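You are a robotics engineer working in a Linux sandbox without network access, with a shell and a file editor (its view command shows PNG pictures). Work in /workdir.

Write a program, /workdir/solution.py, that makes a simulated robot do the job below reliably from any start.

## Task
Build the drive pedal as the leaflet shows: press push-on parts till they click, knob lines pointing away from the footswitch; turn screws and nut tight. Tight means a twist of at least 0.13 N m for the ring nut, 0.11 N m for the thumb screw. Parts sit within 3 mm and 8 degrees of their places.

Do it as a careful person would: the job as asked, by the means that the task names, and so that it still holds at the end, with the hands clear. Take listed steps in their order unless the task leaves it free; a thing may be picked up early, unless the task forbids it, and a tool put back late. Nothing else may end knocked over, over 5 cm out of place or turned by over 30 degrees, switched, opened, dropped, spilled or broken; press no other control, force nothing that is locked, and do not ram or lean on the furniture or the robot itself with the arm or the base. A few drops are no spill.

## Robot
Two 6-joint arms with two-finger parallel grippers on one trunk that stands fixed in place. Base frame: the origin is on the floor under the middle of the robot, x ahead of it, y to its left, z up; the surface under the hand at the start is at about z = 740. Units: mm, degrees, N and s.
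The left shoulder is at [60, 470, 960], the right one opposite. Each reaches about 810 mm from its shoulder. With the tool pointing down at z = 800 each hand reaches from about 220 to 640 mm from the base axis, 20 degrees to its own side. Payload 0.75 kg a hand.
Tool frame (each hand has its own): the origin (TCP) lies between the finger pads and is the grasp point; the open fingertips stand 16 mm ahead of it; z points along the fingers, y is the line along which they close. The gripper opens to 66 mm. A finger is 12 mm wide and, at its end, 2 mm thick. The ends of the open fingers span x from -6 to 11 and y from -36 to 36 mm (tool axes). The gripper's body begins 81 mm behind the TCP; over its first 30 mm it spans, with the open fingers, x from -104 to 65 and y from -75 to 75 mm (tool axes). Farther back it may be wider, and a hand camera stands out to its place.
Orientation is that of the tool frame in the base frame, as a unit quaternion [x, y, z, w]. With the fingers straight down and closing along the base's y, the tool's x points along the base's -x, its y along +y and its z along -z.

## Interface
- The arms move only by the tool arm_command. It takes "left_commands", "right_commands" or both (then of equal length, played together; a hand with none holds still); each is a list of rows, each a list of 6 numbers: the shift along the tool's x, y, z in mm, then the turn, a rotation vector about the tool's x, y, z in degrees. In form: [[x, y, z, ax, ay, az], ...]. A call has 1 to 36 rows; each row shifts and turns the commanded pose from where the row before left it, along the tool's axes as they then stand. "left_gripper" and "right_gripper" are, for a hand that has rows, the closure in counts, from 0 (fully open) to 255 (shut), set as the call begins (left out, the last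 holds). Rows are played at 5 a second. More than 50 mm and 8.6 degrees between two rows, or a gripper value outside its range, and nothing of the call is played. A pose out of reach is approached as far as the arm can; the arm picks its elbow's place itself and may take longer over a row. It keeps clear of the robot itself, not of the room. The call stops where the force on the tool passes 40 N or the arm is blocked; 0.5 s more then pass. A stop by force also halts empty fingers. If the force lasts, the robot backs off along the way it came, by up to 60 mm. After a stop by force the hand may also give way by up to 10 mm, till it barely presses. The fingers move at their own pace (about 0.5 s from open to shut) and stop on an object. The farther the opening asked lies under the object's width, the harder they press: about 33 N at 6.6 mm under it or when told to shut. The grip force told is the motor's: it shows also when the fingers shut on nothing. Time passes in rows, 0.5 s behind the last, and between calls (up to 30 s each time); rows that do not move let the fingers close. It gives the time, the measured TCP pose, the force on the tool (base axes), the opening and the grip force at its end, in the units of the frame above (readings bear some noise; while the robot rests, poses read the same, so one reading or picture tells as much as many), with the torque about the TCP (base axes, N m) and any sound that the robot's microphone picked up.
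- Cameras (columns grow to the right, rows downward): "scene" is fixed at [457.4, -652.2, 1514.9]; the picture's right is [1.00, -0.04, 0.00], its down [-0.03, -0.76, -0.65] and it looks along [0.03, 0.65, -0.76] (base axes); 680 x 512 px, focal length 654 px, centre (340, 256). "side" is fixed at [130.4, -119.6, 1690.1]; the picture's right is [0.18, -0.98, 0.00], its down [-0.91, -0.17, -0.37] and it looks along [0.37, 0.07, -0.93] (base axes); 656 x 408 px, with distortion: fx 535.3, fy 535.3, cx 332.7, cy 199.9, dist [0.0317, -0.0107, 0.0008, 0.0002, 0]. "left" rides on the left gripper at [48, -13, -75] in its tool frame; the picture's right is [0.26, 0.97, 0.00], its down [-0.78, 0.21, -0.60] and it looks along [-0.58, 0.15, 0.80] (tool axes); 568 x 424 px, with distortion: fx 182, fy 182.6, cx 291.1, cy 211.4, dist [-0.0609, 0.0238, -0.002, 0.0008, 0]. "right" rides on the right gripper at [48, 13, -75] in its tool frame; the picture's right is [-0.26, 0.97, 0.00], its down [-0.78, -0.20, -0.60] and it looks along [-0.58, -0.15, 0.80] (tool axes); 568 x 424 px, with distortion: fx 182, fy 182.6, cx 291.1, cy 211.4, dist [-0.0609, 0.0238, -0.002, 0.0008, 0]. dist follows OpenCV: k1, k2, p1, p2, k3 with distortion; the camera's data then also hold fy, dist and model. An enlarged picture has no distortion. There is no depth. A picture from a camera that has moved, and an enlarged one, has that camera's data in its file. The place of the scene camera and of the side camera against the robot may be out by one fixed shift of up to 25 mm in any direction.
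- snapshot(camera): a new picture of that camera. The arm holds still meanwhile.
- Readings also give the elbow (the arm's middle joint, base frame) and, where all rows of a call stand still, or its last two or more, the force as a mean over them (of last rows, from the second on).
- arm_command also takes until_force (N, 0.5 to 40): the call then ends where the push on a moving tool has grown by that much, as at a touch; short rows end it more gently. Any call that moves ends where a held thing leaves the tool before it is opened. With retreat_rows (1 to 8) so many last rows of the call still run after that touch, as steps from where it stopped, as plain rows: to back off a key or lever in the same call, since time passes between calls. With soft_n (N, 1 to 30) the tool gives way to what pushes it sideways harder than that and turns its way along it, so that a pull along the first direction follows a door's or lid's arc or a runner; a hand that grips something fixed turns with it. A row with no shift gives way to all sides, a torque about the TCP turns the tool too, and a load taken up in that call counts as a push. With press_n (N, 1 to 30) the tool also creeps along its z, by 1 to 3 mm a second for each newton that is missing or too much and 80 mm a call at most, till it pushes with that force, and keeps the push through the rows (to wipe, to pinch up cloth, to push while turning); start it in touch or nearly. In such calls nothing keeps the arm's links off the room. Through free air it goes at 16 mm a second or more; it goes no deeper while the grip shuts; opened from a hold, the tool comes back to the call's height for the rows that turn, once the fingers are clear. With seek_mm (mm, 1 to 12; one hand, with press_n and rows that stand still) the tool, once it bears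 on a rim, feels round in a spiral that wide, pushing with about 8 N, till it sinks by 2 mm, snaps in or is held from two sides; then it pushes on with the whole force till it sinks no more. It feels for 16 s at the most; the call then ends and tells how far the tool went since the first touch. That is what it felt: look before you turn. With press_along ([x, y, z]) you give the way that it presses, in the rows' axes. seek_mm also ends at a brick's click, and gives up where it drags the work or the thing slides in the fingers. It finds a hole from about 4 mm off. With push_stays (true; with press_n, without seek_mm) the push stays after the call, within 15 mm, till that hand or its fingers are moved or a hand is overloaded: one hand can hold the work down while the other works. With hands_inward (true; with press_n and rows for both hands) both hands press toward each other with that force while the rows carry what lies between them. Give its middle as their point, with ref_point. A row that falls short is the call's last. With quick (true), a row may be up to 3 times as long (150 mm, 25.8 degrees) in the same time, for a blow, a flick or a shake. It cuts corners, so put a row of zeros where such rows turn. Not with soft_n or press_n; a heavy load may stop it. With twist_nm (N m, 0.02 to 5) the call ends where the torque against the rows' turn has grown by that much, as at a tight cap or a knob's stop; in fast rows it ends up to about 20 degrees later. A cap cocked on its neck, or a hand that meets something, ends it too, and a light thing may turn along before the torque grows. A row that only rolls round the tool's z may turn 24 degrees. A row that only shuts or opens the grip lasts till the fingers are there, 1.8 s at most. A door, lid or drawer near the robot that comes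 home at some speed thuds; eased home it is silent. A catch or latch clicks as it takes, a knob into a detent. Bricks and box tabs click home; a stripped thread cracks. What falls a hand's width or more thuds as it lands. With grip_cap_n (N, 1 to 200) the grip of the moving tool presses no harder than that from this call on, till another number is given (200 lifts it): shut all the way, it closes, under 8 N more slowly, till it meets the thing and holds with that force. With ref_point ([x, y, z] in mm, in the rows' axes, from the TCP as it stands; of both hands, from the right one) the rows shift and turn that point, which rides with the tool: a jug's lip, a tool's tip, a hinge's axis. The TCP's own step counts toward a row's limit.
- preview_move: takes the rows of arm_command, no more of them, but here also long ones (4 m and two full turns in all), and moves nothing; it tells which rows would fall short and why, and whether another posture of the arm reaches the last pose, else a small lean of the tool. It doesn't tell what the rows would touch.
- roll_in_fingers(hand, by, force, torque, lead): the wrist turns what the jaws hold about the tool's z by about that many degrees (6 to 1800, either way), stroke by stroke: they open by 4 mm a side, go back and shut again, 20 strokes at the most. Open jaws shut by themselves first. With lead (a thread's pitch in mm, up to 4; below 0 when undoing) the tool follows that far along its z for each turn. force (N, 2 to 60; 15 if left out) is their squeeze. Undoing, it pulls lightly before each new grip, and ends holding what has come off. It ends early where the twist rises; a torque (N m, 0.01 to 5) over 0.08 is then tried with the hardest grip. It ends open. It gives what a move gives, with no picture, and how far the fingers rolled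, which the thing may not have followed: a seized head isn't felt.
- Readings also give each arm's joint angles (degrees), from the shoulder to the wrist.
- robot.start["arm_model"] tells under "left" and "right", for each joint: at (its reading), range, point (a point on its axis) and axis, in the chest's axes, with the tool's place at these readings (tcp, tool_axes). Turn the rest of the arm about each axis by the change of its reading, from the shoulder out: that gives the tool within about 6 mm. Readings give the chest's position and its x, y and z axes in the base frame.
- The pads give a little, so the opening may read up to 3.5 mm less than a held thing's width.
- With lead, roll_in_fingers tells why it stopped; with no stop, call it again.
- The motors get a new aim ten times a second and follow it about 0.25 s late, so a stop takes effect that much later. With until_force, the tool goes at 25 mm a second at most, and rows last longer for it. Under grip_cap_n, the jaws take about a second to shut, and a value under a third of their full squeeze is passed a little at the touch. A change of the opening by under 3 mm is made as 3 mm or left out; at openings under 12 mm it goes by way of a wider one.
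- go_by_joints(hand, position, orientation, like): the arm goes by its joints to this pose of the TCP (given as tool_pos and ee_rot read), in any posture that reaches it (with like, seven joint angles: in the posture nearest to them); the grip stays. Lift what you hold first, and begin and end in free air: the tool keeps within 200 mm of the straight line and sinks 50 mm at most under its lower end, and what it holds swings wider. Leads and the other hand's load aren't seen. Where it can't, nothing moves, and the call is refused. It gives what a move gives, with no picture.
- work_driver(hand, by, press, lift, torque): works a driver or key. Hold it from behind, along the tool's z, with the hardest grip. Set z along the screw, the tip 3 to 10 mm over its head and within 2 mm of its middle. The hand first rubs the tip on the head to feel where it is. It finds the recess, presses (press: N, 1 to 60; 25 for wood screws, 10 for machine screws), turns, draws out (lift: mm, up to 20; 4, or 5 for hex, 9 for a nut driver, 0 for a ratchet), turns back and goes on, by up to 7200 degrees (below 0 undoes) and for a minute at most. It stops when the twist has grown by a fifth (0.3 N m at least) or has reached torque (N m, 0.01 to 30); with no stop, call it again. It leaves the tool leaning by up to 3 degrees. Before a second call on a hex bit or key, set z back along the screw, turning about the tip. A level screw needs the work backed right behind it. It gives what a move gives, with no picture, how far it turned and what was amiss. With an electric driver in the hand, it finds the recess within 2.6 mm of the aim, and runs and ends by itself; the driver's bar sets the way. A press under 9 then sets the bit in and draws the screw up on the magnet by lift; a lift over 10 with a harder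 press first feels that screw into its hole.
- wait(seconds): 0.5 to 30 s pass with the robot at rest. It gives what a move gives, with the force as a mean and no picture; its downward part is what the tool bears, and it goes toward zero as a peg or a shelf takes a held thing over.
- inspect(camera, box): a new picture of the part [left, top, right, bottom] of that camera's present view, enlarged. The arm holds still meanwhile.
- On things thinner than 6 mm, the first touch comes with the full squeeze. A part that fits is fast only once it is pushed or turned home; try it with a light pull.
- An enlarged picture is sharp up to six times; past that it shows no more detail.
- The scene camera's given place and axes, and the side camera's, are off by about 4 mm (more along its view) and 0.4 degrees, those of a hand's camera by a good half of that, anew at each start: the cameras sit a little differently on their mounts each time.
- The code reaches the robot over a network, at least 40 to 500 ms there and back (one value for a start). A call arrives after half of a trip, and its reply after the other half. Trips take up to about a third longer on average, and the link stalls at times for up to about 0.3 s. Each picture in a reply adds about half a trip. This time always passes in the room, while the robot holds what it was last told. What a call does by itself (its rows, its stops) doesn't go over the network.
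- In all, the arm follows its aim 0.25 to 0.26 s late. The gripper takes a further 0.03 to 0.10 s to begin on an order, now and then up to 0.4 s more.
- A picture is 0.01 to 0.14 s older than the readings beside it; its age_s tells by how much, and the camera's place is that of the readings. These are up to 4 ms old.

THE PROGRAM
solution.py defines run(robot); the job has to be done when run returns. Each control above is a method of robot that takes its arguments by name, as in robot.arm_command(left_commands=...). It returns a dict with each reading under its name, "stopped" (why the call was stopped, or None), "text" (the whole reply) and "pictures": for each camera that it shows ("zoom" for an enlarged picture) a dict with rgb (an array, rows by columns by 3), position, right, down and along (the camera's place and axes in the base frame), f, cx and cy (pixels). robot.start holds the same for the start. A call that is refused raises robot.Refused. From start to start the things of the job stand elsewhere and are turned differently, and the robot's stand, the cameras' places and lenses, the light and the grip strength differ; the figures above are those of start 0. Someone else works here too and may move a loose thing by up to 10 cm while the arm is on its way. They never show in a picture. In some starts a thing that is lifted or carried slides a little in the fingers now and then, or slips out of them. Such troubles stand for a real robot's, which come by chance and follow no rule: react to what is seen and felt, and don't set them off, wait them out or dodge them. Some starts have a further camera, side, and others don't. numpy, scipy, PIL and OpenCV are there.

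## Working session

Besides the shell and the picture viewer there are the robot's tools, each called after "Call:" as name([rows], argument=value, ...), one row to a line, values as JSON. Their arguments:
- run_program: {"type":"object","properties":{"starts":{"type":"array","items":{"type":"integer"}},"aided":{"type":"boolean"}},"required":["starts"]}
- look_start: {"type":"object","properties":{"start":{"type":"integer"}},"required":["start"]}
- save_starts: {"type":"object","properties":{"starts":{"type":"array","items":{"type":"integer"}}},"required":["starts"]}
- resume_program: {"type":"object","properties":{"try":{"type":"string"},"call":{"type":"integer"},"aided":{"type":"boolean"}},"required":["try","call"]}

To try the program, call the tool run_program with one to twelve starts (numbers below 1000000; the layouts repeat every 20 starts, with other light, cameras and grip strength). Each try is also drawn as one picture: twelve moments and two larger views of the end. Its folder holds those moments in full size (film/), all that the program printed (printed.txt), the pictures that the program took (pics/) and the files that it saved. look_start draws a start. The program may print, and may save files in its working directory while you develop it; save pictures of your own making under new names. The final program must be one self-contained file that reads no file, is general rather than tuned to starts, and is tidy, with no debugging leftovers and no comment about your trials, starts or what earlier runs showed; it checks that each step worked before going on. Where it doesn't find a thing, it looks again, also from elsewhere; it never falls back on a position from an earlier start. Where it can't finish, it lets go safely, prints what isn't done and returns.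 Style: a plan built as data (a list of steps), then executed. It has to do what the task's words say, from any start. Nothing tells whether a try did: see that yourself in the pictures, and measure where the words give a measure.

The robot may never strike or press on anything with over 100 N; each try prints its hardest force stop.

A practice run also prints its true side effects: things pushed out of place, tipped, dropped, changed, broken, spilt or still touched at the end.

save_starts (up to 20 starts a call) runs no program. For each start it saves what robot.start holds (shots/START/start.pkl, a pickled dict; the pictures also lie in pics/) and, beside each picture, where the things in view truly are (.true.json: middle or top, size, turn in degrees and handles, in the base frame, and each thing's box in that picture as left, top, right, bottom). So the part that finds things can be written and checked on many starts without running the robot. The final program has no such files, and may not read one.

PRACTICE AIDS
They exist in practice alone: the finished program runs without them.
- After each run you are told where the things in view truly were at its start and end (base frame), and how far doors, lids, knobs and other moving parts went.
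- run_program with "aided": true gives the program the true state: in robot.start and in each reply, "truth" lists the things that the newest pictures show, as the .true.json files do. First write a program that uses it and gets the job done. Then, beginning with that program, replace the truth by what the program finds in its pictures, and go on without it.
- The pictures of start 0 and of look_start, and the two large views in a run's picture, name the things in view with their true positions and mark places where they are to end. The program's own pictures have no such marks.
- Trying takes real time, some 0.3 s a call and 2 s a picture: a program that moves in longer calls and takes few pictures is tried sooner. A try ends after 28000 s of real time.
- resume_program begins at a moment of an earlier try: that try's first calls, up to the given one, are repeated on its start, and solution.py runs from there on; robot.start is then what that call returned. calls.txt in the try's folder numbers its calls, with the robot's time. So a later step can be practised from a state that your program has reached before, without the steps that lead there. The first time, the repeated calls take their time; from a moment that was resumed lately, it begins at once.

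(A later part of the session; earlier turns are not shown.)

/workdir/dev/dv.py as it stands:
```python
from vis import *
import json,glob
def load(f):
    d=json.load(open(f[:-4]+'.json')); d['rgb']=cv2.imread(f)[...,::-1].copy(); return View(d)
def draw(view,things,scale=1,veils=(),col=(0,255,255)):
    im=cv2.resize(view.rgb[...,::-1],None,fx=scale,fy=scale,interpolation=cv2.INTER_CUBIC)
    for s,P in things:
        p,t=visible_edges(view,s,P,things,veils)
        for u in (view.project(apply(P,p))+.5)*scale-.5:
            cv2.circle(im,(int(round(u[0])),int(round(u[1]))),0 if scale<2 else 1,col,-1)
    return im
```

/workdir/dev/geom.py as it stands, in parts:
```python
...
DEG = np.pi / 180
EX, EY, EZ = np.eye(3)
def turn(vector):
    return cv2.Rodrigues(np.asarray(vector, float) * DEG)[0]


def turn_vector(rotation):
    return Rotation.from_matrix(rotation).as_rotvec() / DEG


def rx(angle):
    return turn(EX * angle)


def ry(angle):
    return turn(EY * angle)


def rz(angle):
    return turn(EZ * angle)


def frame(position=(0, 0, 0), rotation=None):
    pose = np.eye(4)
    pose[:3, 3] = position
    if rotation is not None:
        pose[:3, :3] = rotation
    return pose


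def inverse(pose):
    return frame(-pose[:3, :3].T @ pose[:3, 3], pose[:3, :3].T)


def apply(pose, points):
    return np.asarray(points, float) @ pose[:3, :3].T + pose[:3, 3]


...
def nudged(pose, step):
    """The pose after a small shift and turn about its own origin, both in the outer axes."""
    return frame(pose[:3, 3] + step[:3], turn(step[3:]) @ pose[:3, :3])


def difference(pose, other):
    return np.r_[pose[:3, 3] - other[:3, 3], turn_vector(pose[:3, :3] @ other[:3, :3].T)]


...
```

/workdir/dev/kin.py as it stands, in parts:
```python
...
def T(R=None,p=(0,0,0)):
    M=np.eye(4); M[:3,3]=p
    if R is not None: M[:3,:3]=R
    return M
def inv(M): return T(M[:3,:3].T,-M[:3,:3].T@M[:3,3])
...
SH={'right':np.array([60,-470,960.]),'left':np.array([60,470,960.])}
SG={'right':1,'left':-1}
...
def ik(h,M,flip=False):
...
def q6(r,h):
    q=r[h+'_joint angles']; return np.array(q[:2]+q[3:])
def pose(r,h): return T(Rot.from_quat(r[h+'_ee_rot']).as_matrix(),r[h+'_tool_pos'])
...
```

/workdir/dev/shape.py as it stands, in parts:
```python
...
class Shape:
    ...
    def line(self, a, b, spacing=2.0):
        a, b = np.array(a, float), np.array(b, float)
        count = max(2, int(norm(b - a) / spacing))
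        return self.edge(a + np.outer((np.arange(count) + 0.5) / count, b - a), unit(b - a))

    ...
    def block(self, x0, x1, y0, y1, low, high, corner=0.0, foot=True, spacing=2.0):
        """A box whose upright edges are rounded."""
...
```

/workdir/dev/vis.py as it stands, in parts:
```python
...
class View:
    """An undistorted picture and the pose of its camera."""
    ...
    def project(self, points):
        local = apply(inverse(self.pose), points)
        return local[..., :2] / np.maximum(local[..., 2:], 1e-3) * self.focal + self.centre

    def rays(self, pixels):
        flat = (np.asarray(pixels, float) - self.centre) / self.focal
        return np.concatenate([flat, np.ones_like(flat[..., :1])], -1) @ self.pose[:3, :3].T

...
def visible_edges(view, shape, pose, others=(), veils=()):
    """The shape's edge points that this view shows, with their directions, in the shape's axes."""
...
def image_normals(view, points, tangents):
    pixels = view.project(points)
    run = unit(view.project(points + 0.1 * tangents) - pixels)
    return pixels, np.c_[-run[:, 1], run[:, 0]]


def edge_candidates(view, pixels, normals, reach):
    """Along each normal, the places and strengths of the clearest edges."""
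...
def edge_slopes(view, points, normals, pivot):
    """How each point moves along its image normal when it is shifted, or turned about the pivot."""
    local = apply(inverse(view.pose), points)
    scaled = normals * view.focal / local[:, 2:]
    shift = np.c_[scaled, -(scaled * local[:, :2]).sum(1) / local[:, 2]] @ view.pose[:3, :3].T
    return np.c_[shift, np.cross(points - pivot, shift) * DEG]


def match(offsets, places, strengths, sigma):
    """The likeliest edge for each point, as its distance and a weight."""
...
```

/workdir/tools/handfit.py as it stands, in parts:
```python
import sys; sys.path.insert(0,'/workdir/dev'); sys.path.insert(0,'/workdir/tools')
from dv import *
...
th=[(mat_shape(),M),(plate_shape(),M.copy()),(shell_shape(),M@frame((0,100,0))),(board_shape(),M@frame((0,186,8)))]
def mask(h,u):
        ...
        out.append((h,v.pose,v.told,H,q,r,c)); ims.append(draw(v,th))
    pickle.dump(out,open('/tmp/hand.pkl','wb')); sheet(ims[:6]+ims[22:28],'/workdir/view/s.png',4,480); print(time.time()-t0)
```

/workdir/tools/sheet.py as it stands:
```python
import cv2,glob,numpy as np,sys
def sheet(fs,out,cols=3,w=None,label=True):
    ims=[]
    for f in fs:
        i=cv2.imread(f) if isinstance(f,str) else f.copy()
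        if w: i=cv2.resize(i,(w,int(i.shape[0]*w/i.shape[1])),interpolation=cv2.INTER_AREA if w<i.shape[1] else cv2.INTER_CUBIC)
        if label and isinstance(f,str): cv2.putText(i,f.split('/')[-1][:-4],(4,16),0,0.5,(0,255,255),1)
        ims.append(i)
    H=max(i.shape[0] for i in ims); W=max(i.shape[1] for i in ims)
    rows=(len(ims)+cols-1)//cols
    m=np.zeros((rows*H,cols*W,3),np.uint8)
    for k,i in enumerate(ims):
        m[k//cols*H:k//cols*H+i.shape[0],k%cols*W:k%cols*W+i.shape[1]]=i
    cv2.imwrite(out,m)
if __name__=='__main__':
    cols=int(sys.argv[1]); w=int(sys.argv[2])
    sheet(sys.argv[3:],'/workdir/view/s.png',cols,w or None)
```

View /workdir/view/s.png

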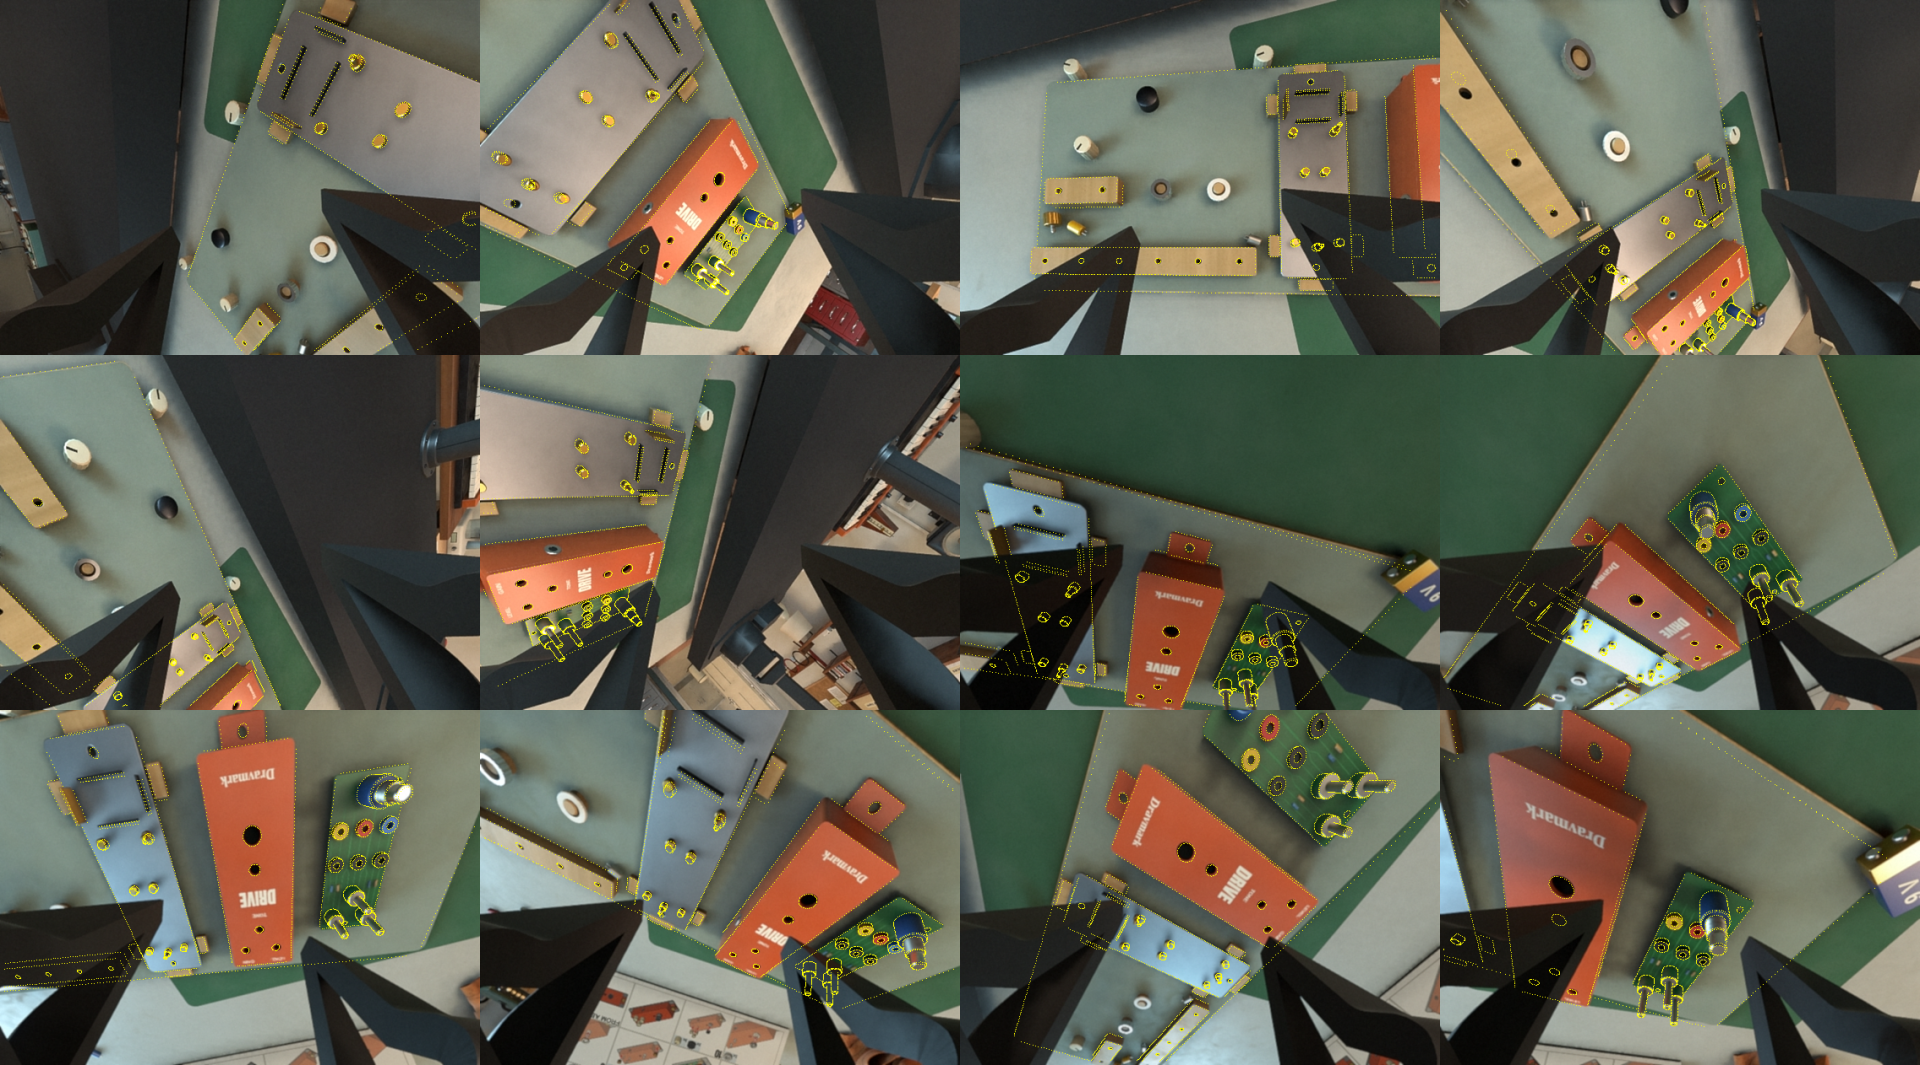

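```bash
cd /workdir && python - <<'E'
import pickle,sys,cv2,numpy as np
sys.path.insert(0,'tools')
from sheet import sheet
L=pickle.load(open('runs/009_start5/log.pkl','rb'))
def g(im): 
    im=(255*(im[...,::-1]/255.)**0.55).astype(np.uint8).copy()
    im=cv2.resize(im,None,fx=1.6,fy=1.6,interpolation=cv2.INTER_CUBIC)
    for x in range(0,568,50):
        cv2.line(im,(int(x*1.6),0),(int(x*1.6),8),(0,255,255)); cv2.putText(im,str(x),(int(x*1.6),20),0,.4,(0,255,255))
    for y in range(0,424,50):
        cv2.line(im,(0,int(y*1.6)),(8,int(y*1.6)),(0,255,255)); cv2.putText(im,str(y),(10,int(y*1.6)+4),0,.4,(0,255,255))
    return im
sheet([g(L[i][2]['rgb']) for i in (0,2,3,5)],'view/s.png',2)
sheet([g(L[i][2]['rgb']) for i in (8,9)],'view/s2.png',2)
for i in (0,2,4,6,8,9): print(L[i][3]['right_finger_gap'],L[i][2]['f'],L[i][2]['cx'],L[i][2]['cy'])
E
```

```text
66.0 209.8 284.9 223.1
33.0 209.8 284.9 223.1
10.0 209.8 284.9 223.1
0.0 209.8 284.9 223.1
33.0 279.6 284.8 322.6
33.0 279.6 284.8 322.6
```

View /workdir/view/s.png

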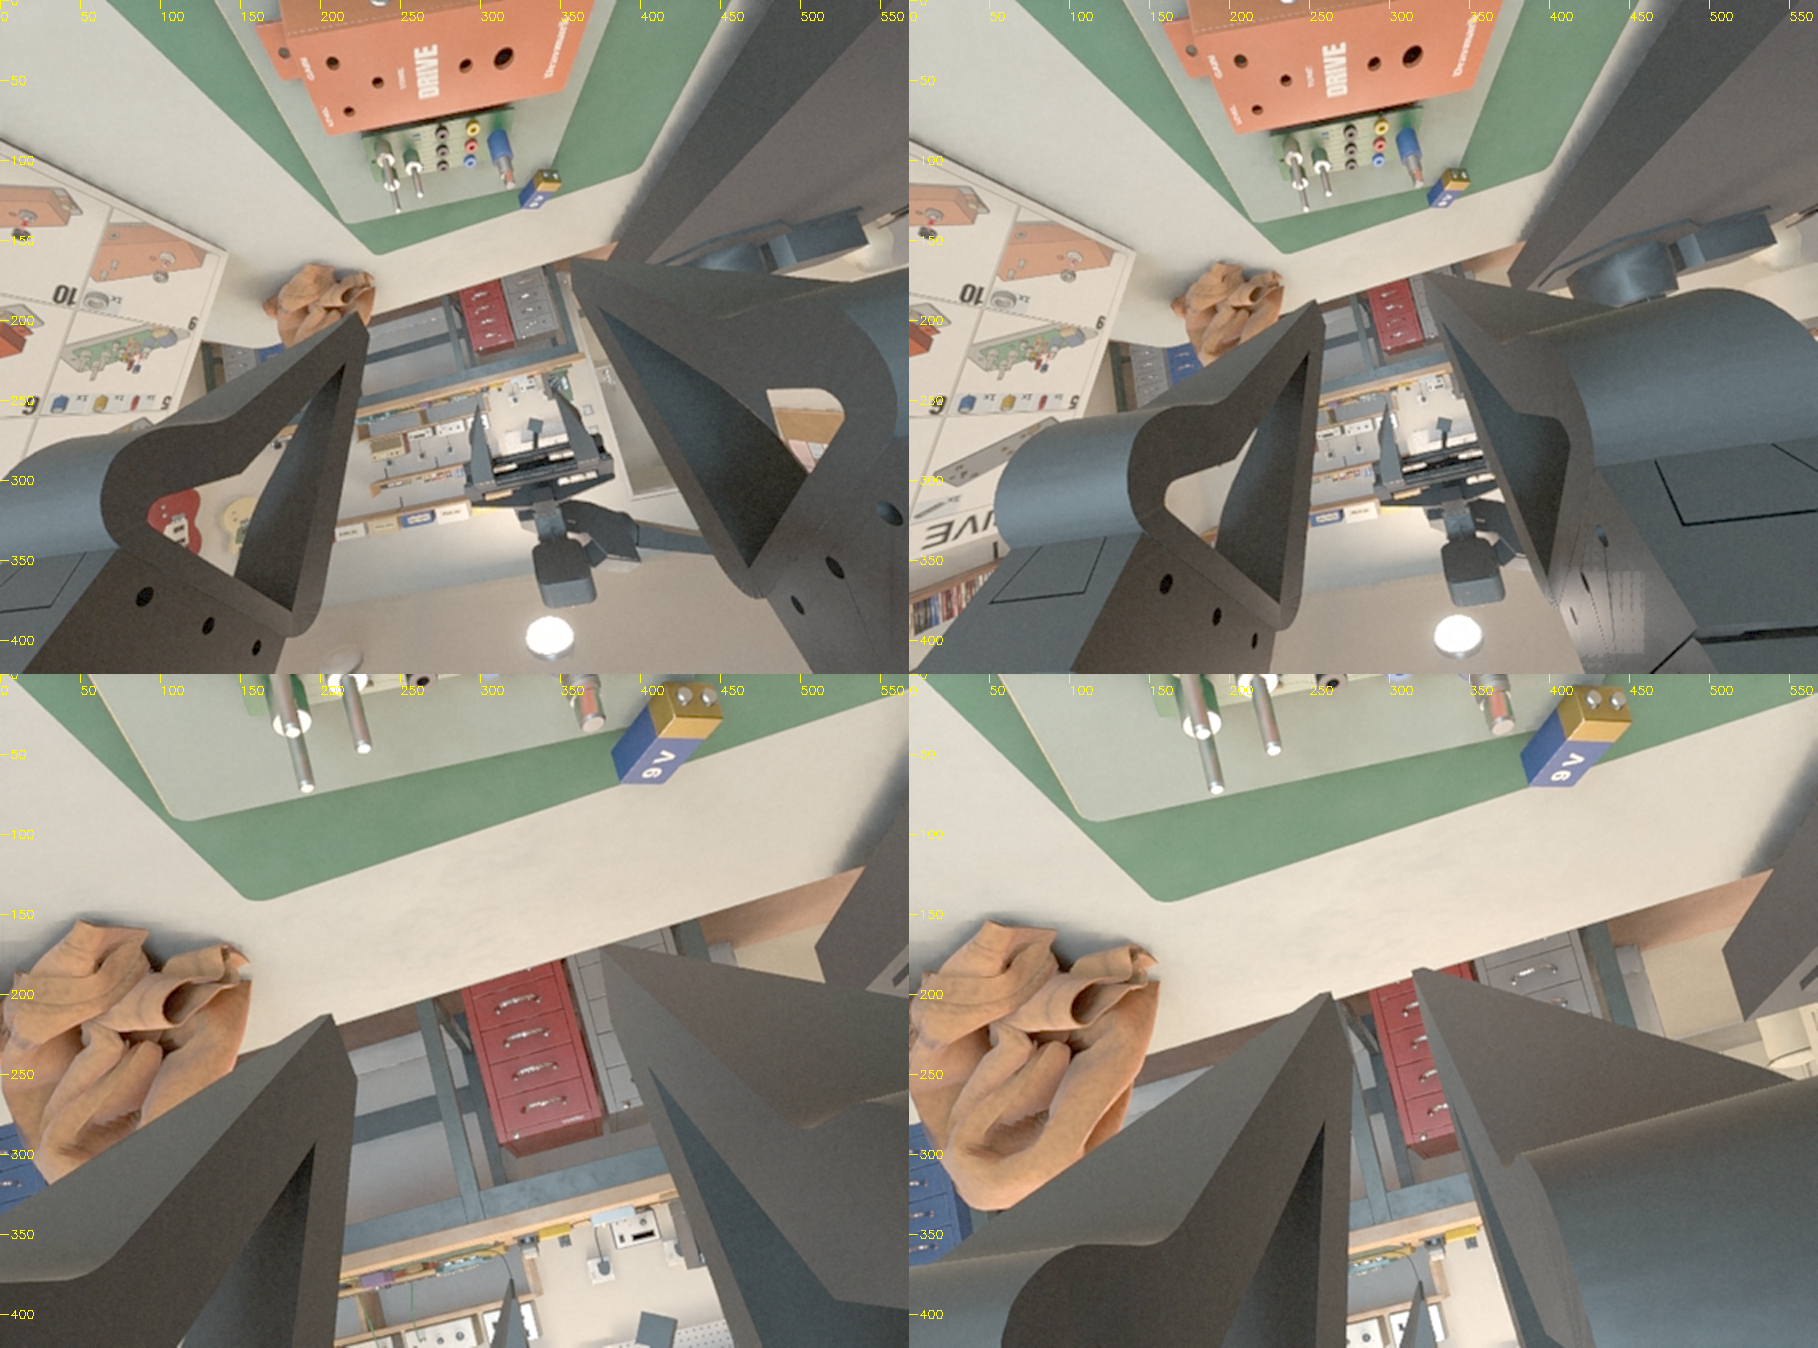

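View /workdir/view/s2.png

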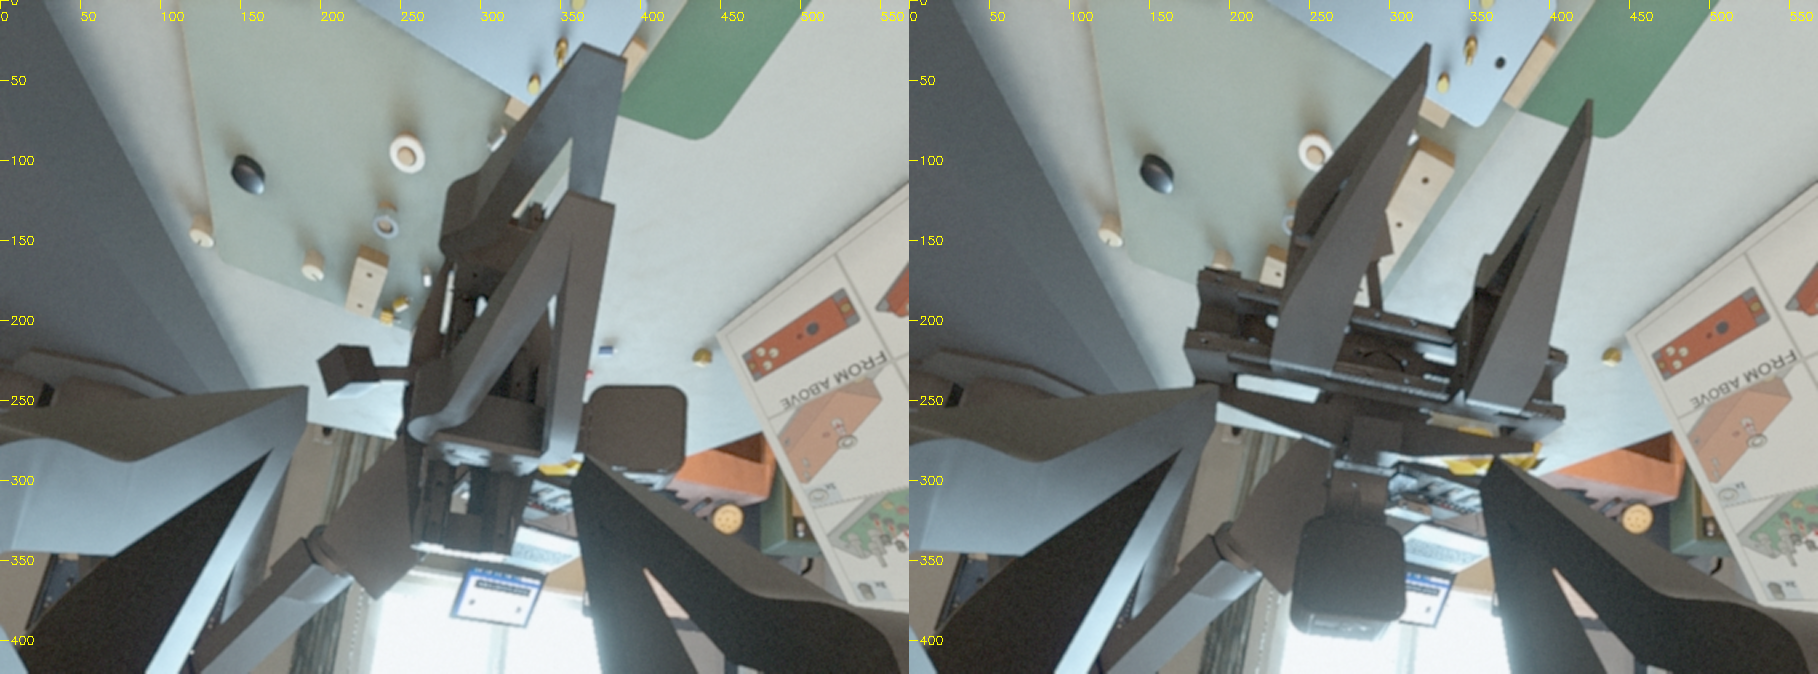

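```bash
cd /workdir && python - <<'E'
import pickle,sys,cv2,numpy as np
sys.path.insert(0,'dev')
from dv import *
import kin
from scipy.optimize import least_squares
np.set_printoptions(suppress=True,precision=1)
L=pickle.load(open('runs/009_start5/log.pkl','rb'))
def V(i):
    v=View(L[i][2]); v.pose=inverse(kin.pose(L[i][3],'right'))@v.pose; return v
print(V(0).pose[:3].round(3).tolist())
# (picture, side, px in sheet)
P={'tip+':[(0,-1,361,311),(0,1,569,258),(2,-1,1317,300),(2,1,1428,273),(3,-1,332,1015),(3,1,603,948),(5,-1,1330,993),(5,1,1412,970)],
'tip-':[(0,-1,369,336),(0,1,575,285),(2,-1,1325,325),(3,-1,357,1080),(3,1,612,1018),(5,-1,1352,1055)],
'apex':[(0,-1,345,362),(0,1,598,305),(2,-1,1309,350),(3,-1,315,1140),(3,1,648,1063),(5,-1,1325,1120)],
'knee':[(0,-1,240,420),(0,1,725,312),(2,-1,1238,405),(2,1,1505,343),(3,-1,95,1272),(3,1,803,1128),(5,-1,1170,1238),(5,1,1505,1163)],
'low':[(0,-1,293,612),(0,1,750,568),(2,-1,1280,603),(2,1,1551,582)],
'knee2':[(0,-1,243,472),(2,-1,1240,457),(3,1,835,1298)]}
gap={0:66,2:33,3:33,5:10}; off={0:(0,0),2:(909,0),3:(0,674),5:(909,674)}
Vs={i:V(i) for i in gap}
def px(i,a,b): return (np.array([a,b])-off[i]+.5)/1.6-.5
def res(x):
    r=[]
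    for k,(n,obs) in enumerate(P.items()):
        for i,s,a,b in obs:
            v=Vs[i]; p0=v.pose; v.pose=nudged(p0,np.r_[x[:3],x[3:6]])
            r+=list(v.project(np.array([x[7+2*k],s*(gap[i]/2+x[6]),x[8+2*k]]))-px(i,a,b)); v.pose=p0
    return np.r_[r,x[:3]/2,x[3:6]/.2,(x[7]+x[9])*3,(x[8]+x[10]-32)*3]
s=least_squares(res,np.r_[np.zeros(7),6,16,-6,16,0,0,15,-20,-5,-40,5,-20.]); x=s.x
print(x[:7],np.abs(s.fun).max()); print(dict(zip(P,x[7:].reshape(-1,2))))
for i,s_,a,b in [(0,-1,322,605),(0,-1,170,428),(0,-1,100,495),(0,-1,120,548),(0,-1,290,637),(0,1,735,580),(0,1,800,310),(0,1,895,400),(3,-1,325,1345),(5,-1,1345,1345),(5,-1,1070,1247)]:
    v=Vs[i]; p0=v.pose; v.pose=nudged(p0,x[:6]); r=v.rays(px(i,a,b)); o=v.pose[:3,3]; v.pose=p0
    print((i,a,b),o+r*(s_*(gap[i]/2+x[6])-o[1])/r[1])
# outer edge of the +x face: intersect with the plane through tip+ and knee
A=np.array([x[7],0,x[8]]);B=np.array([x[13],0,x[14]]); n=np.cross(B-A,EY)
for i,s_,a,b in [(5,1,1795,1080),(5,1,1600,1022),(5,1,1432,968),(5,-1,909,1268),(5,-1,1100,1140),(5,-1,1320,995),(3,1,905,997),(3,1,620,945)]:
    v=Vs[i]; p0=v.pose; v.pose=nudged(p0,x[:6]); r=v.rays(px(i,a,b)); o=v.pose[:3,3]; v.pose=p0
    print('outer',(o+r*((A-o)@n)/(r@n))*[1,s_,1]-[0,gap[i]/2+x[6],0])
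E
```

```text
[[-0.256, -0.776, -0.577, 48.237], [0.967, -0.205, -0.153, 11.954], [0.0, -0.597, 0.802, -74.677]]
[  8.3  -4.1 -21.9  -1.4  -0.1  -0.6   4. ] 17.79185759362042
{'tip+': array([ 5.3, 16.5]), 'tip-': array([-5.4, 15.8]), 'apex': array([  3.2, -12.7]), 'knee': array([ 27.1, -59.6]), 'low': array([ -5.5, -76.3]), 'knee2': array([ 18.3, -64. ])}
(0, 322, 605) [-14.5 -37.  -71.4]
(0, 170, 428) [ 32.4 -37.  -65.1]
(0, 100, 495) [ 33.4 -37.  -75.4]
(0, 120, 548) [ 27.8 -37.  -78.5]
(0, 290, 637) [ -7.2 -37.  -78.1]
(0, 735, 580) [-13.7  37.  -75.5]
(0, 800, 310) [ 33.   37.  -68.6]
(0, 895, 400) [ 30.4  37.  -78.4]
(3, 325, 1345) [ -6.5 -20.5 -36.6]
(5, 1345, 1345) [ -8.5  -9.  -37.7]
(5, 1070, 1247) [ 36.3  -9.  -70.4]
outer [ 26.   17.5 -55.8]
outer [ 19.7  11.4 -33.7]
outer [ 5.5 -1.2 16. ]
outer [ 25.9  20.6 -55.3]
outer [ 20.   14.8 -34.7]
outer [ 5.4 -0.3 16.3]
outer [ 21.7  14.  -40.6]
outer [ 5.6  1.1 15.7]
```

```bash
cd /workdir && python - <<'E'
import pickle,sys,cv2,numpy as np
sys.path.insert(0,'dev');sys.path.insert(0,'tools')
from dv import *
from sheet import sheet
import kin
np.set_printoptions(suppress=True,precision=1)
L=pickle.load(open('runs/009_start5/log.pkl','rb'))
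ims=[]
for i in (1,3,5,7):
    v=View(L[i][2]); v.pose=inverse(kin.pose(L[i][3],'right'))@v.pose; g=L[i][3]['right_finger_gap']
    im=(255*(v.rgb[...,::-1]/255.)**0.55).astype(np.uint8).copy(); im=cv2.resize(im,None,fx=1.6,fy=1.6,interpolation=cv2.INTER_CUBIC)
    for s in (-1,1):
        p=v.project(np.array([[20,s*g/2,-20],[6,s*g/2,16],[-6,s*g/2,16],[-6,s*g/2,-20]]))
        cv2.polylines(im,[((p+.5)*1.6).astype(np.int32)],False,(0,255,255))
    ims.append(im); print(v.focal,v.centre,v.pose[:3,3])
sheet(ims,'view/s.png',2)
E
```

```text
[530.9 530.9] [284.2 303.7] [ 48.2  12.  -74.7]
[530.9 530.9] [284.2 303.7] [ 48.1  12.1 -75. ]
[530.9 530.9] [284.2 303.7] [ 48.1  12.  -74.8]
[530.9 530.9] [284.2 303.7] [ 48.3  11.9 -74.7]
```

View /workdir/view/s.png

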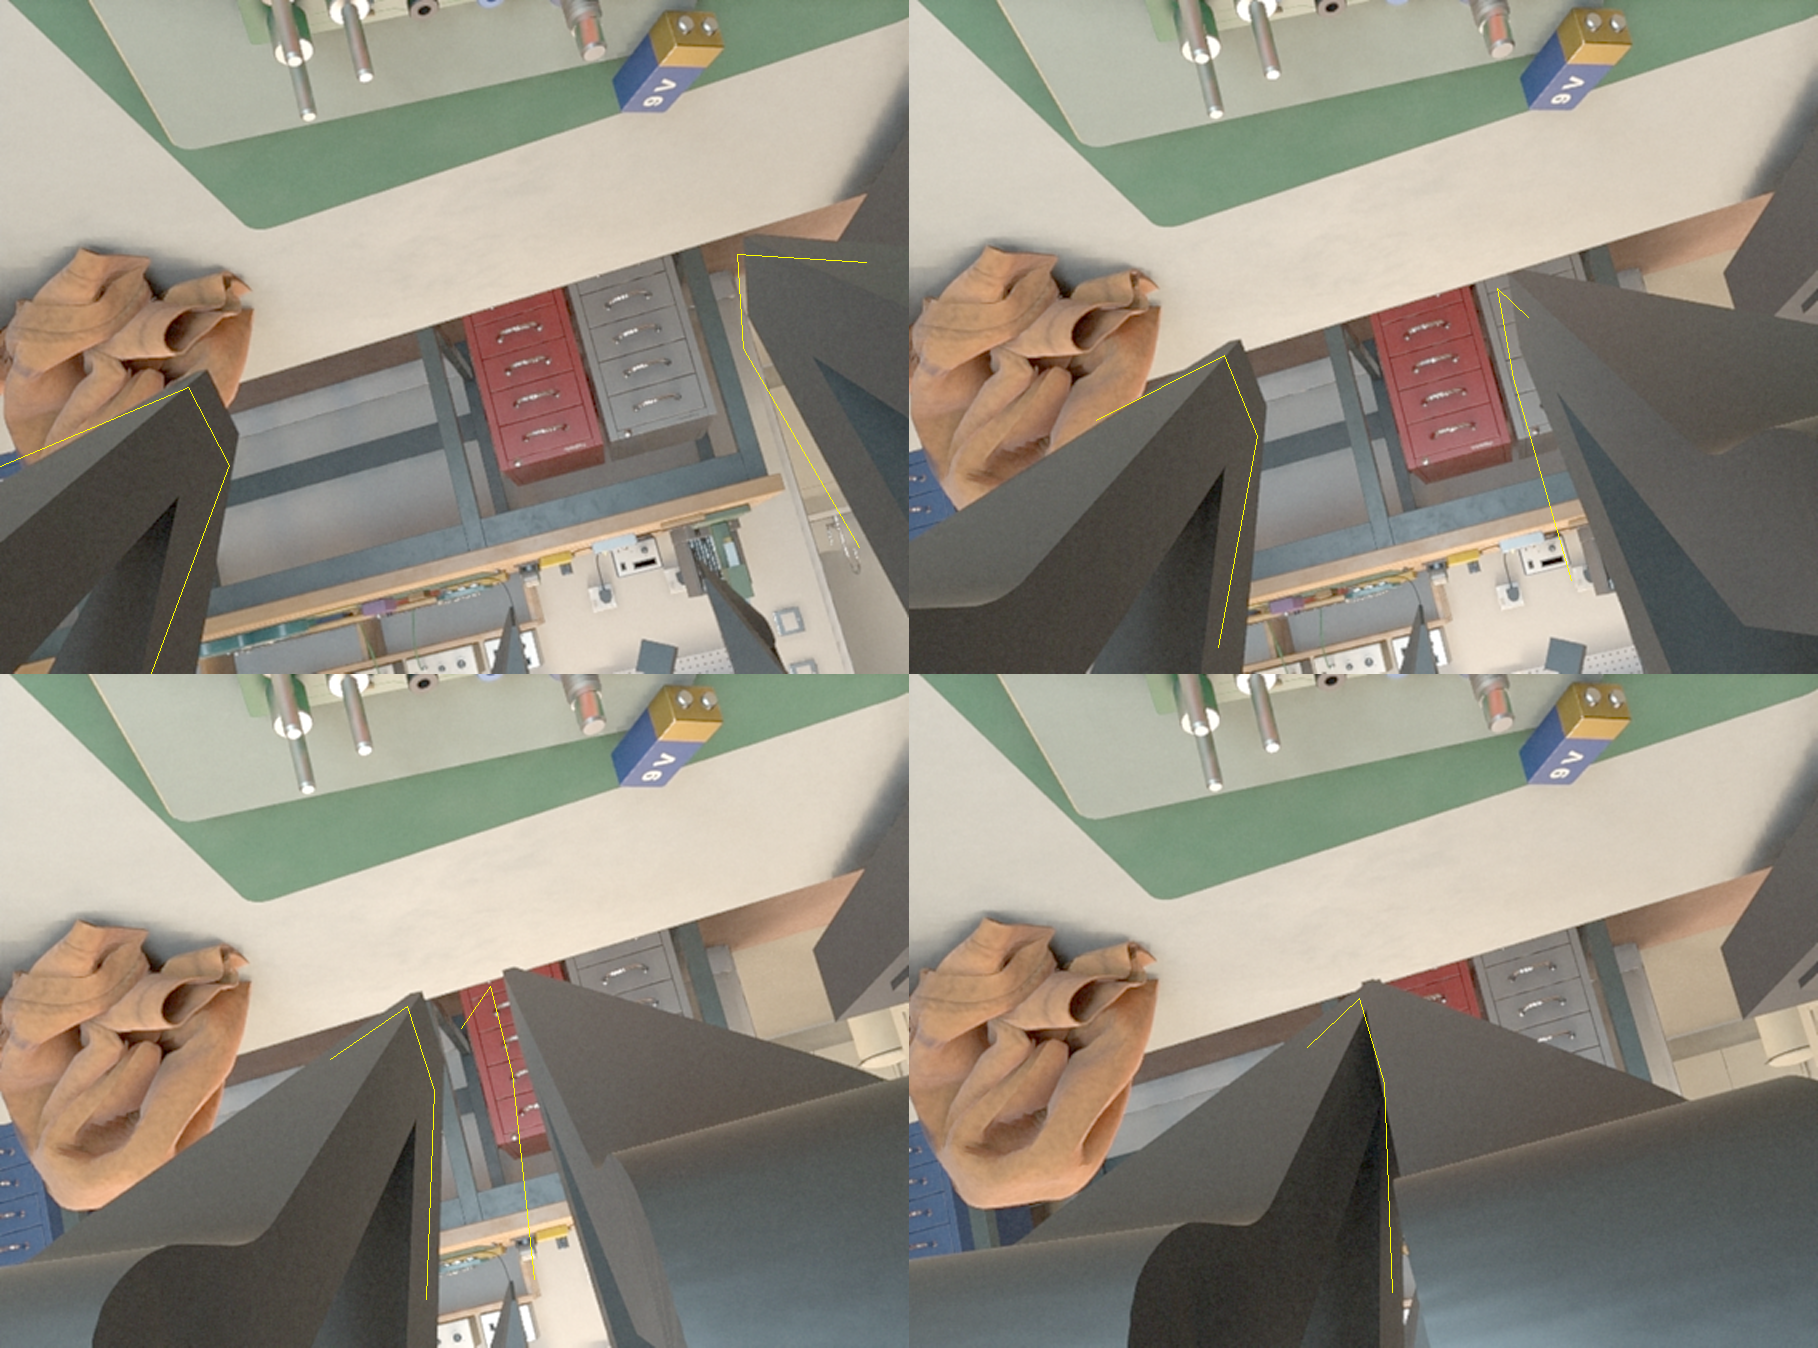

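```bash
cd /workdir && cat > tools/fing.py <<'E'
import pickle,sys,cv2,numpy as np
sys.path.insert(0,'dev')
from dv import *
import kin
from scipy.optimize import least_squares
np.set_printoptions(suppress=True,precision=1,linewidth=200)
L=pickle.load(open('runs/009_start5/log.pkl','rb'))
def V(i):
    v=View(L[i][2]); v.pose=inverse(kin.pose(L[i][3],'right'))@v.pose; return v
P={'tip+':[(0,-1,361,311),(0,1,569,258),(2,-1,1317,300),(2,1,1428,273),(3,-1,332,1015),(3,1,603,948),(5,-1,1330,993),(5,1,1412,970),(1,-1,205,369),(1,1,742,238)],
'tip-':[(0,-1,369,336),(0,1,575,285),(2,-1,1325,325),(3,-1,357,1080),(3,1,612,1018),(5,-1,1352,1055),(1,-1,238,431),(1,1,748,313)],
'apex':[(0,-1,345,362),(0,1,598,305),(2,-1,1309,350),(3,-1,315,1140),(3,1,648,1063),(5,-1,1325,1120),(1,-1,178,494),(1,1,815,358)],
'knee':[(0,-1,240,420),(0,1,725,312),(2,-1,1238,405),(2,1,1505,343),(3,-1,95,1272),(3,1,803,1128),(5,-1,1170,1238),(5,1,1505,1163)],
'low':[(0,-1,293,612),(0,1,750,568),(2,-1,1280,603),(2,1,1551,582)],
'knee2':[(0,-1,243,472),(2,-1,1240,457),(3,1,835,1298)]}
gap={0:66,2:33,3:33,5:10,1:66}; off={0:(0,0),2:(909,0),3:(0,674),5:(909,674),1:(0,0)}
Vs={i:V(i) for i in gap}
def px(i,a,b): return (np.array([a,b])-off[i]+.5)/1.6-.5
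def res(x):
    r=[]
    for k,(n,obs) in enumerate(P.items()):
        X=x[7+3*k:10+3*k]
        for i,s,a,b in obs:
            v=Vs[i]; p0=v.pose; v.pose=nudged(p0,np.r_[x[:3],x[3:6]])
            r+=list(v.project(np.array([X[0],s*(gap[i]/2*x[6]+X[1]),X[2]]))-px(i,a,b)); v.pose=p0
    return np.r_[r,x[:3]/2,x[3:6]/.2,(x[7]+x[10])*3,(x[9]+x[12]-32)*3]
s=least_squares(res,np.r_[np.zeros(6),1,6,0,16,-6,0,16,0,0,0,15,0,-20,-5,0,-40,5,0,-20.]); x=s.x
print(x[:6],x[6],np.abs(s.fun).max()); print(dict(zip(P,x[7:].reshape(-1,3))))
print(s.fun)
E
python tools/fing.py
```

```text
[-1.7 -2.  -2.2 -0.  -0.   0. ] 0.9893317408493325 9.064117834963213
{'tip+': array([ 4.5,  0.2, 16.3]), 'tip-': array([-4.5, -0.1, 15.7]), 'apex': array([-1. ,  1.7, -2.1]), 'knee': array([ 15. ,   5.8, -37.3]), 'low': array([-20.9,   7.2, -54.8]), 'knee2': array([  6.3,   5.9, -42.5])}
[-2.   0.1  0.9  0.5 -0.9 -1.1 -3.8 -0.6 -0.2 -0.8 -1.4 -0.5  0.4 -1.3  1.3  0.3  2.1  1.6  2.6  0.7  0.3 -0.5 -1.9  1.9  0.3 -1.  -0.2 -1.8 -0.3 -0.2  0.   1.  -0.   0.8  1.4  0.   0.6 -0.5  0.1
 -0.   0.3 -1.3  0.8 -0.3  0.7  1.2  0.6 -2.1  0.1  2.6  0.9 -1.3 -7.2 -0.4 -5.2  4.3 -9.1 -3.4 -2.8 -0.5  2.4 -0.6 -1.8 -1.4  0.7 -0.3  4.   2.9  0.6  1.6  1.6  0.5  1.2  0.8 -0.8 -3.1  0.9  2.1
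 -0.8  0.8 -0.3 -0.9 -0.9 -1.  -1.1 -0.2 -0.2  0.1  0.1  0.1]
```

```bash
cd /workdir
cat > tools/bundle.py <<'E'
import sys; sys.path.insert(0,'/workdir/tools')
from handfit import *
import handfit
np.set_printoptions(suppress=True,precision=2,linewidth=200)
O=pickle.load(open('/tmp/hand.pkl','rb'))
Vs=[]
for (tag,h,p,r,c),o in zip(L,O):
    v=View(p,o[1]); v.h=h; Vs.append(v)
n=len(Vs); piv=np.array([365,-39,760.]); N=6*n+18+6
for reach in (8,6,5,4,3,3,3,3):
    blocks=[]
    for i,v in enumerate(Vs):
        for k,(s,P) in enumerate(th):
            p,t=visible_edges(v,s,P,th); X=apply(P,p); m=~mask(v.h,v.project(X)); X=X[m]
            if len(X)<5: continue
            u,nn=image_normals(v,X,t[m]@P[:3,:3].T); J=edge_slopes(v,X,nn,piv)
            idx=list(range(6*i,6*i+6)); JJ=[-J]
            if k: idx+=list(range(6*n+6*k-6,6*n+6*k)); JJ.append(J)
            j=6*n+18+3*(v.h=='left'); idx+=[j,j+1,j+2]; JJ.append(np.c_[((u-v.centre)*nn).sum(1)/100,nn])
            blocks.append((idx,np.hstack(JJ))+edge_candidates(v,u,nn,reach))
    x=np.zeros(N)
    for sg in np.geomspace(reach/2,max(reach/5,.7),5):
        H=np.eye(N)*.1; b=np.zeros(N); Q=[]
        for idx,J,pl,st in blocks:
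            g,w,top=match(J@x[idx],pl,st,sg); H[np.ix_(idx,idx)]+=J.T@(J*w[:,None]); b[idx]+=J.T@(w*g); Q.append(top)
        x+=np.linalg.solve(H,b)
    def C(d): return frame(piv+d[:3],turn(d[3:]))@frame(-piv)
    for i,v in enumerate(Vs):
        v.pose=C(x[6*i:6*i+6])@v.pose; j=6*n+18+3*(v.h=='left'); v.focal=v.focal*(1+x[j]/100); v.centre=v.centre+x[j+1:j+3]
    for k in (1,2,3): th[k]=(th[k][0],C(x[6*n+6*k-6:6*n+6*k])@th[k][1])
    print(np.concatenate(Q).mean(),x[-6:])
for k in (1,2,3): print(difference(inverse(M)@th[k][1],np.eye(4)))
for i in (0,30): print(Vs[i].focal/L[i][2]['f'],Vs[i].centre-[L[i][2]['cx']-.5,L[i][2]['cy']-.5])
Cv=np.linalg.inv(H)
pickle.dump([(v.h,v.pose,v.told,Cv[6*i:6*i+6,6*i:6*i+6],l[3],l[4]) for i,(v,l) in enumerate(zip(Vs,L))],open('/tmp/hand2.pkl','wb'))
sheet([draw(Vs[i],th) for i in (3,25,27,1)],'/workdir/view/s.png',2)
E
python tools/bundle.py
```

```text
0.7034089866433048 [ 0.    0.18 -0.27 -0.05 -0.05 -0.8 ]
0.7029604894035121 [ 0.   -0.01  0.31 -0.14  0.06 -0.03]
0.6745480915082013 [-0.01 -0.03  0.01  0.01 -0.03  0.02]
0.6333721869172577 [ 0.02  0.04  0.06  0.   -0.05  0.01]
0.6057627250386489 [ 0.    0.01 -0.03 -0.   -0.03  0.  ]
0.6059805723252485 [ 0.    0.01  0.01 -0.    0.01 -0.01]
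0.6060011167873991 [-0.   -0.   -0.01  0.    0.    0.  ]
0.6060203704764439 [ 0.01  0.01  0.01 -0.   -0.   -0.  ]
[-0.95 -0.89  0.1  -0.25 -0.05 -0.07]
[  3.58 100.06   0.35   0.06   0.04  -0.58]
[  5.71 185.87   8.4    0.04   0.08  -0.81]
[1. 1.] [0.21 0.09]
[1. 1.] [-0.1 -0.8]
```

```bash
cd /workdir && cat > tools/kinfit.py <<'E'
import sys; sys.path.insert(0,'/workdir/dev')
from geom import *
import kin,pickle
np.set_printoptions(suppress=True,precision=2,linewidth=200)
O=pickle.load(open('/tmp/hand2.pkl','rb'))
def chain(h,q):
    s=kin.SG[h]; S=kin.SH[h]
    A0=rz(s*q[0]); A=A0@ry(q[1]); e=S+A@kin.UP; B=A@ry(q[2]-90); w=e+B[:,0]*300; B4=B@rx(s*q[3]); B5=B4@ry(q[4])
    axes=np.array([s*EZ,A0[:,1],A0[:,1],s*B[:,0],B4[:,1],s*B5[:,0]]); pts=np.array([S,S,e,w,w,w])
    C=B5@rx(s*q[5])@kin.R0
    masses=[(0.8,S+A@np.array([20,0,200]),1),(0.55,e+B[:,0]*150,2),(0.15,w+C[:,2]*20,4),(0.8,w+C@np.array([-10,0,95]),5)]
    tau=np.zeros(6)
    for m,c,j in masses:
        for i in range(j+1): tau[i]+=np.cross(c-pts[i],[0,0,-9.81*m])@axes[i]/1000
    return axes,pts,tau
rows=[];prev={}
for h,pose,told,Cv,r,c in O:
    tool=kin.pose(r,h); q=kin.q6(r,h); ax,pt,tau=chain(h,q); p=tool[:3,3]
    E=pose@inverse(told); d=np.r_[apply(E,p)-p,turn_vector(E[:3,:3])]
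    Jq=np.c_[np.cross(ax,p-pt)*DEG,ax].T
    def tw(o,R): return np.block([[R,np.cross(R.T,p-o).T*DEG],[np.zeros((3,3)),R]])
    dirn=np.sign(q-prev.get(h,q)); prev[h]=q
    qc=kin.ik(h,c)
    rows.append(dict(h=h,d=d,Jq=Jq,tau=tau,mount=tw(told[:3,3],tool[:3,:3]),mat=tw(np.array([365,-39,749]),np.eye(3)),base=tw(kin.SH[h],np.eye(3)),q=q,dir=dirn,lag=qc-q))
def fit(parts,show=True):
    A=[];b=[];names=[]
    for R in rows:
        cols=[R['mat'][:,[0,1,5]]*[10,10,1]]
        for h in ('right','left'):
            on=R['h']==h
            cols+= [on*R['Jq']*2,on*R['mount']*[2,2,2,.3,.3,.3]]+[on*f(R) for f in parts]
        W=np.array([1,1,1,3,3,3.])[:,None]/.5
        A.append(np.hstack(cols)*W); b.append(R['d']*W[:,0])
    A=np.vstack(A); b=np.concatenate(b); x=np.linalg.solve(A.T@A+np.eye(A.shape[1]),A.T@b); res=((b-A@x).reshape(-1,6)/W.T)
    print('rms',res.std(0)); 
    if show:
        print(x[:3]*[10,10,1])
        for y in x[3:].reshape(2,-1): print('  off',y[:6]*2,'mount',y[6:12]*[2,2,2,.3,.3,.3],'rest',y[12:])
    return res
if __name__=='__main__':
  fit([])
  fit([lambda R:R['Jq']*R['tau']])
  fit([lambda R:R['Jq']*R['tau'],lambda R:R['Jq']*np.tanh(R['tau']/.03)])
  fit([lambda R:R['Jq']*R['tau'],lambda R:R['Jq']*R['dir']])
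  fit([lambda R:R['Jq']*R['tau'],lambda R:R['base']*[2,2,2,.5,.5,.5]])
  res=fit([lambda R:R['Jq']*R['tau'],lambda R:R['Jq']*np.sin(R['q']*DEG),lambda R:R['Jq']*np.cos(R['q']*DEG)])
  print(np.array([R['tau'] for R in rows]).std(0),np.array([R['tau'] for R in rows]).mean(0))
E
python tools/kinfit.py
```

```text
rms [1.45 1.5  3.09 0.49 0.58 0.16]
[-0.11  0.63  0.13]
  off [-1.48  1.58 -2.98  1.93  3.99  0.9 ] mount [ 2.75 -1.62 -3.13  0.18 -0.15  0.06] rest []
  off [ 0.38 -0.15  0.15 -0.56 -0.81 -0.87] mount [ 4.08  1.57 -4.57 -0.04 -0.08 -0.03] rest []
rms [1.44 1.28 2.87 0.41 0.5  0.22]
[2.68 2.71 0.38]
  off [-1.74 -3.01  2.21  2.04  4.45  0.81] mount [ 2.7  -1.73  1.21  0.14 -0.23  0.06] rest [ 0.    0.43 -1.22  0.37  2.97  0.49]
  off [ 0.73 -0.26  0.24 -0.56 -0.77 -0.78] mount [ 4.02  1.51 -4.28 -0.04 -0.08 -0.03] rest [ 0.    0.02 -0.05  0.04  0.23 -0.04]
rms [1.42 1.24 2.88 0.4  0.49 0.22]
[2.49 2.76 0.35]
  off [-1.73 -2.37  1.66  1.58  4.07  0.71] mount [ 2.71 -1.74  0.82  0.14 -0.22  0.05] rest [ 0.    0.43 -1.19  0.24  3.44 -0.31  0.   -0.59  0.42 -0.4  -0.5   0.16]
  off [ 0.72 -0.19  0.19 -0.56 -0.76 -0.76] mount [ 3.99  1.49 -4.27 -0.04 -0.09 -0.03] rest [ 0.    0.02 -0.06  0.19  0.21 -0.01  0.   -0.05  0.05 -0.01  0.02 -0.17]
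rms [1.42 1.21 2.86 0.37 0.46 0.23]
[3.32 3.09 0.44]
  off [-1.72 -2.9   1.93  1.79  4.33  0.77] mount [ 2.74 -1.6   1.26  0.08 -0.23  0.05] rest [ 0.    0.39 -1.02 -0.16  3.19  0.45 -0.02  0.11  0.09 -0.07  0.32  0.13]
  off [ 0.8  -0.28  0.37 -0.56 -0.74 -0.77] mount [ 4.    1.51 -4.07 -0.04 -0.1  -0.03] rest [ 0.    0.02 -0.09  0.22  0.39 -0.04  0.01  0.01 -0.01 -0.   -0.01 -0.03]
rms [1.41 1.24 2.69 0.39 0.46 0.3 ]
[3.61 2.68 0.48]
  off [-1.72 -3.1   5.29  3.11  4.45  0.45] mount [ 2.87 -1.97  2.03  0.06 -0.27  0.05] rest [ 0.    0.47 -2.03  0.51  3.69  0.67  0.19 -0.29  1.08 -1.39 -1.94 -0.22]
  off [ 0.75  0.11  0.1  -0.46 -0.91 -0.83] mount [ 4.03  1.52 -3.79 -0.03 -0.09 -0.03] rest [ 0.   -0.   -0.    0.13  0.18 -0.02 -0.12  0.34  0.81 -0.06 -0.31 -0.09]
rms [1.26 0.95 1.82 0.26 0.35 0.11]
[3.48 3.57 0.46]
  off [-1.48  1.22  8.13  3.73  2.32  0.45] mount [ 2.78 -1.46 -0.87  0.14 -0.26  0.04] rest [ 0.   -0.11 -0.36  1.55  1.71 -0.53 -0.24 -0.18 -7.24  0.5   0.99 -0.03 -0.02 -0.37 -3.05 -1.82 -0.32 -0.05]
  off [ 0.86 -0.48  0.02 -0.42 -0.74 -0.75] mount [ 4.02  1.5  -3.77 -0.05 -0.07 -0.03] rest [ 0.    0.06  0.07 -0.07 -0.26 -0.03  0.01 -0.3  -0.31 -0.15 -0.03 -0.04 -0.04  0.04 -0.1  -0.14  0.35  0.01]
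[0.   0.9  0.2  0.25 0.18 0.02] [ 0.    7.9   3.35 -0.2  -0.05  0.01]
```

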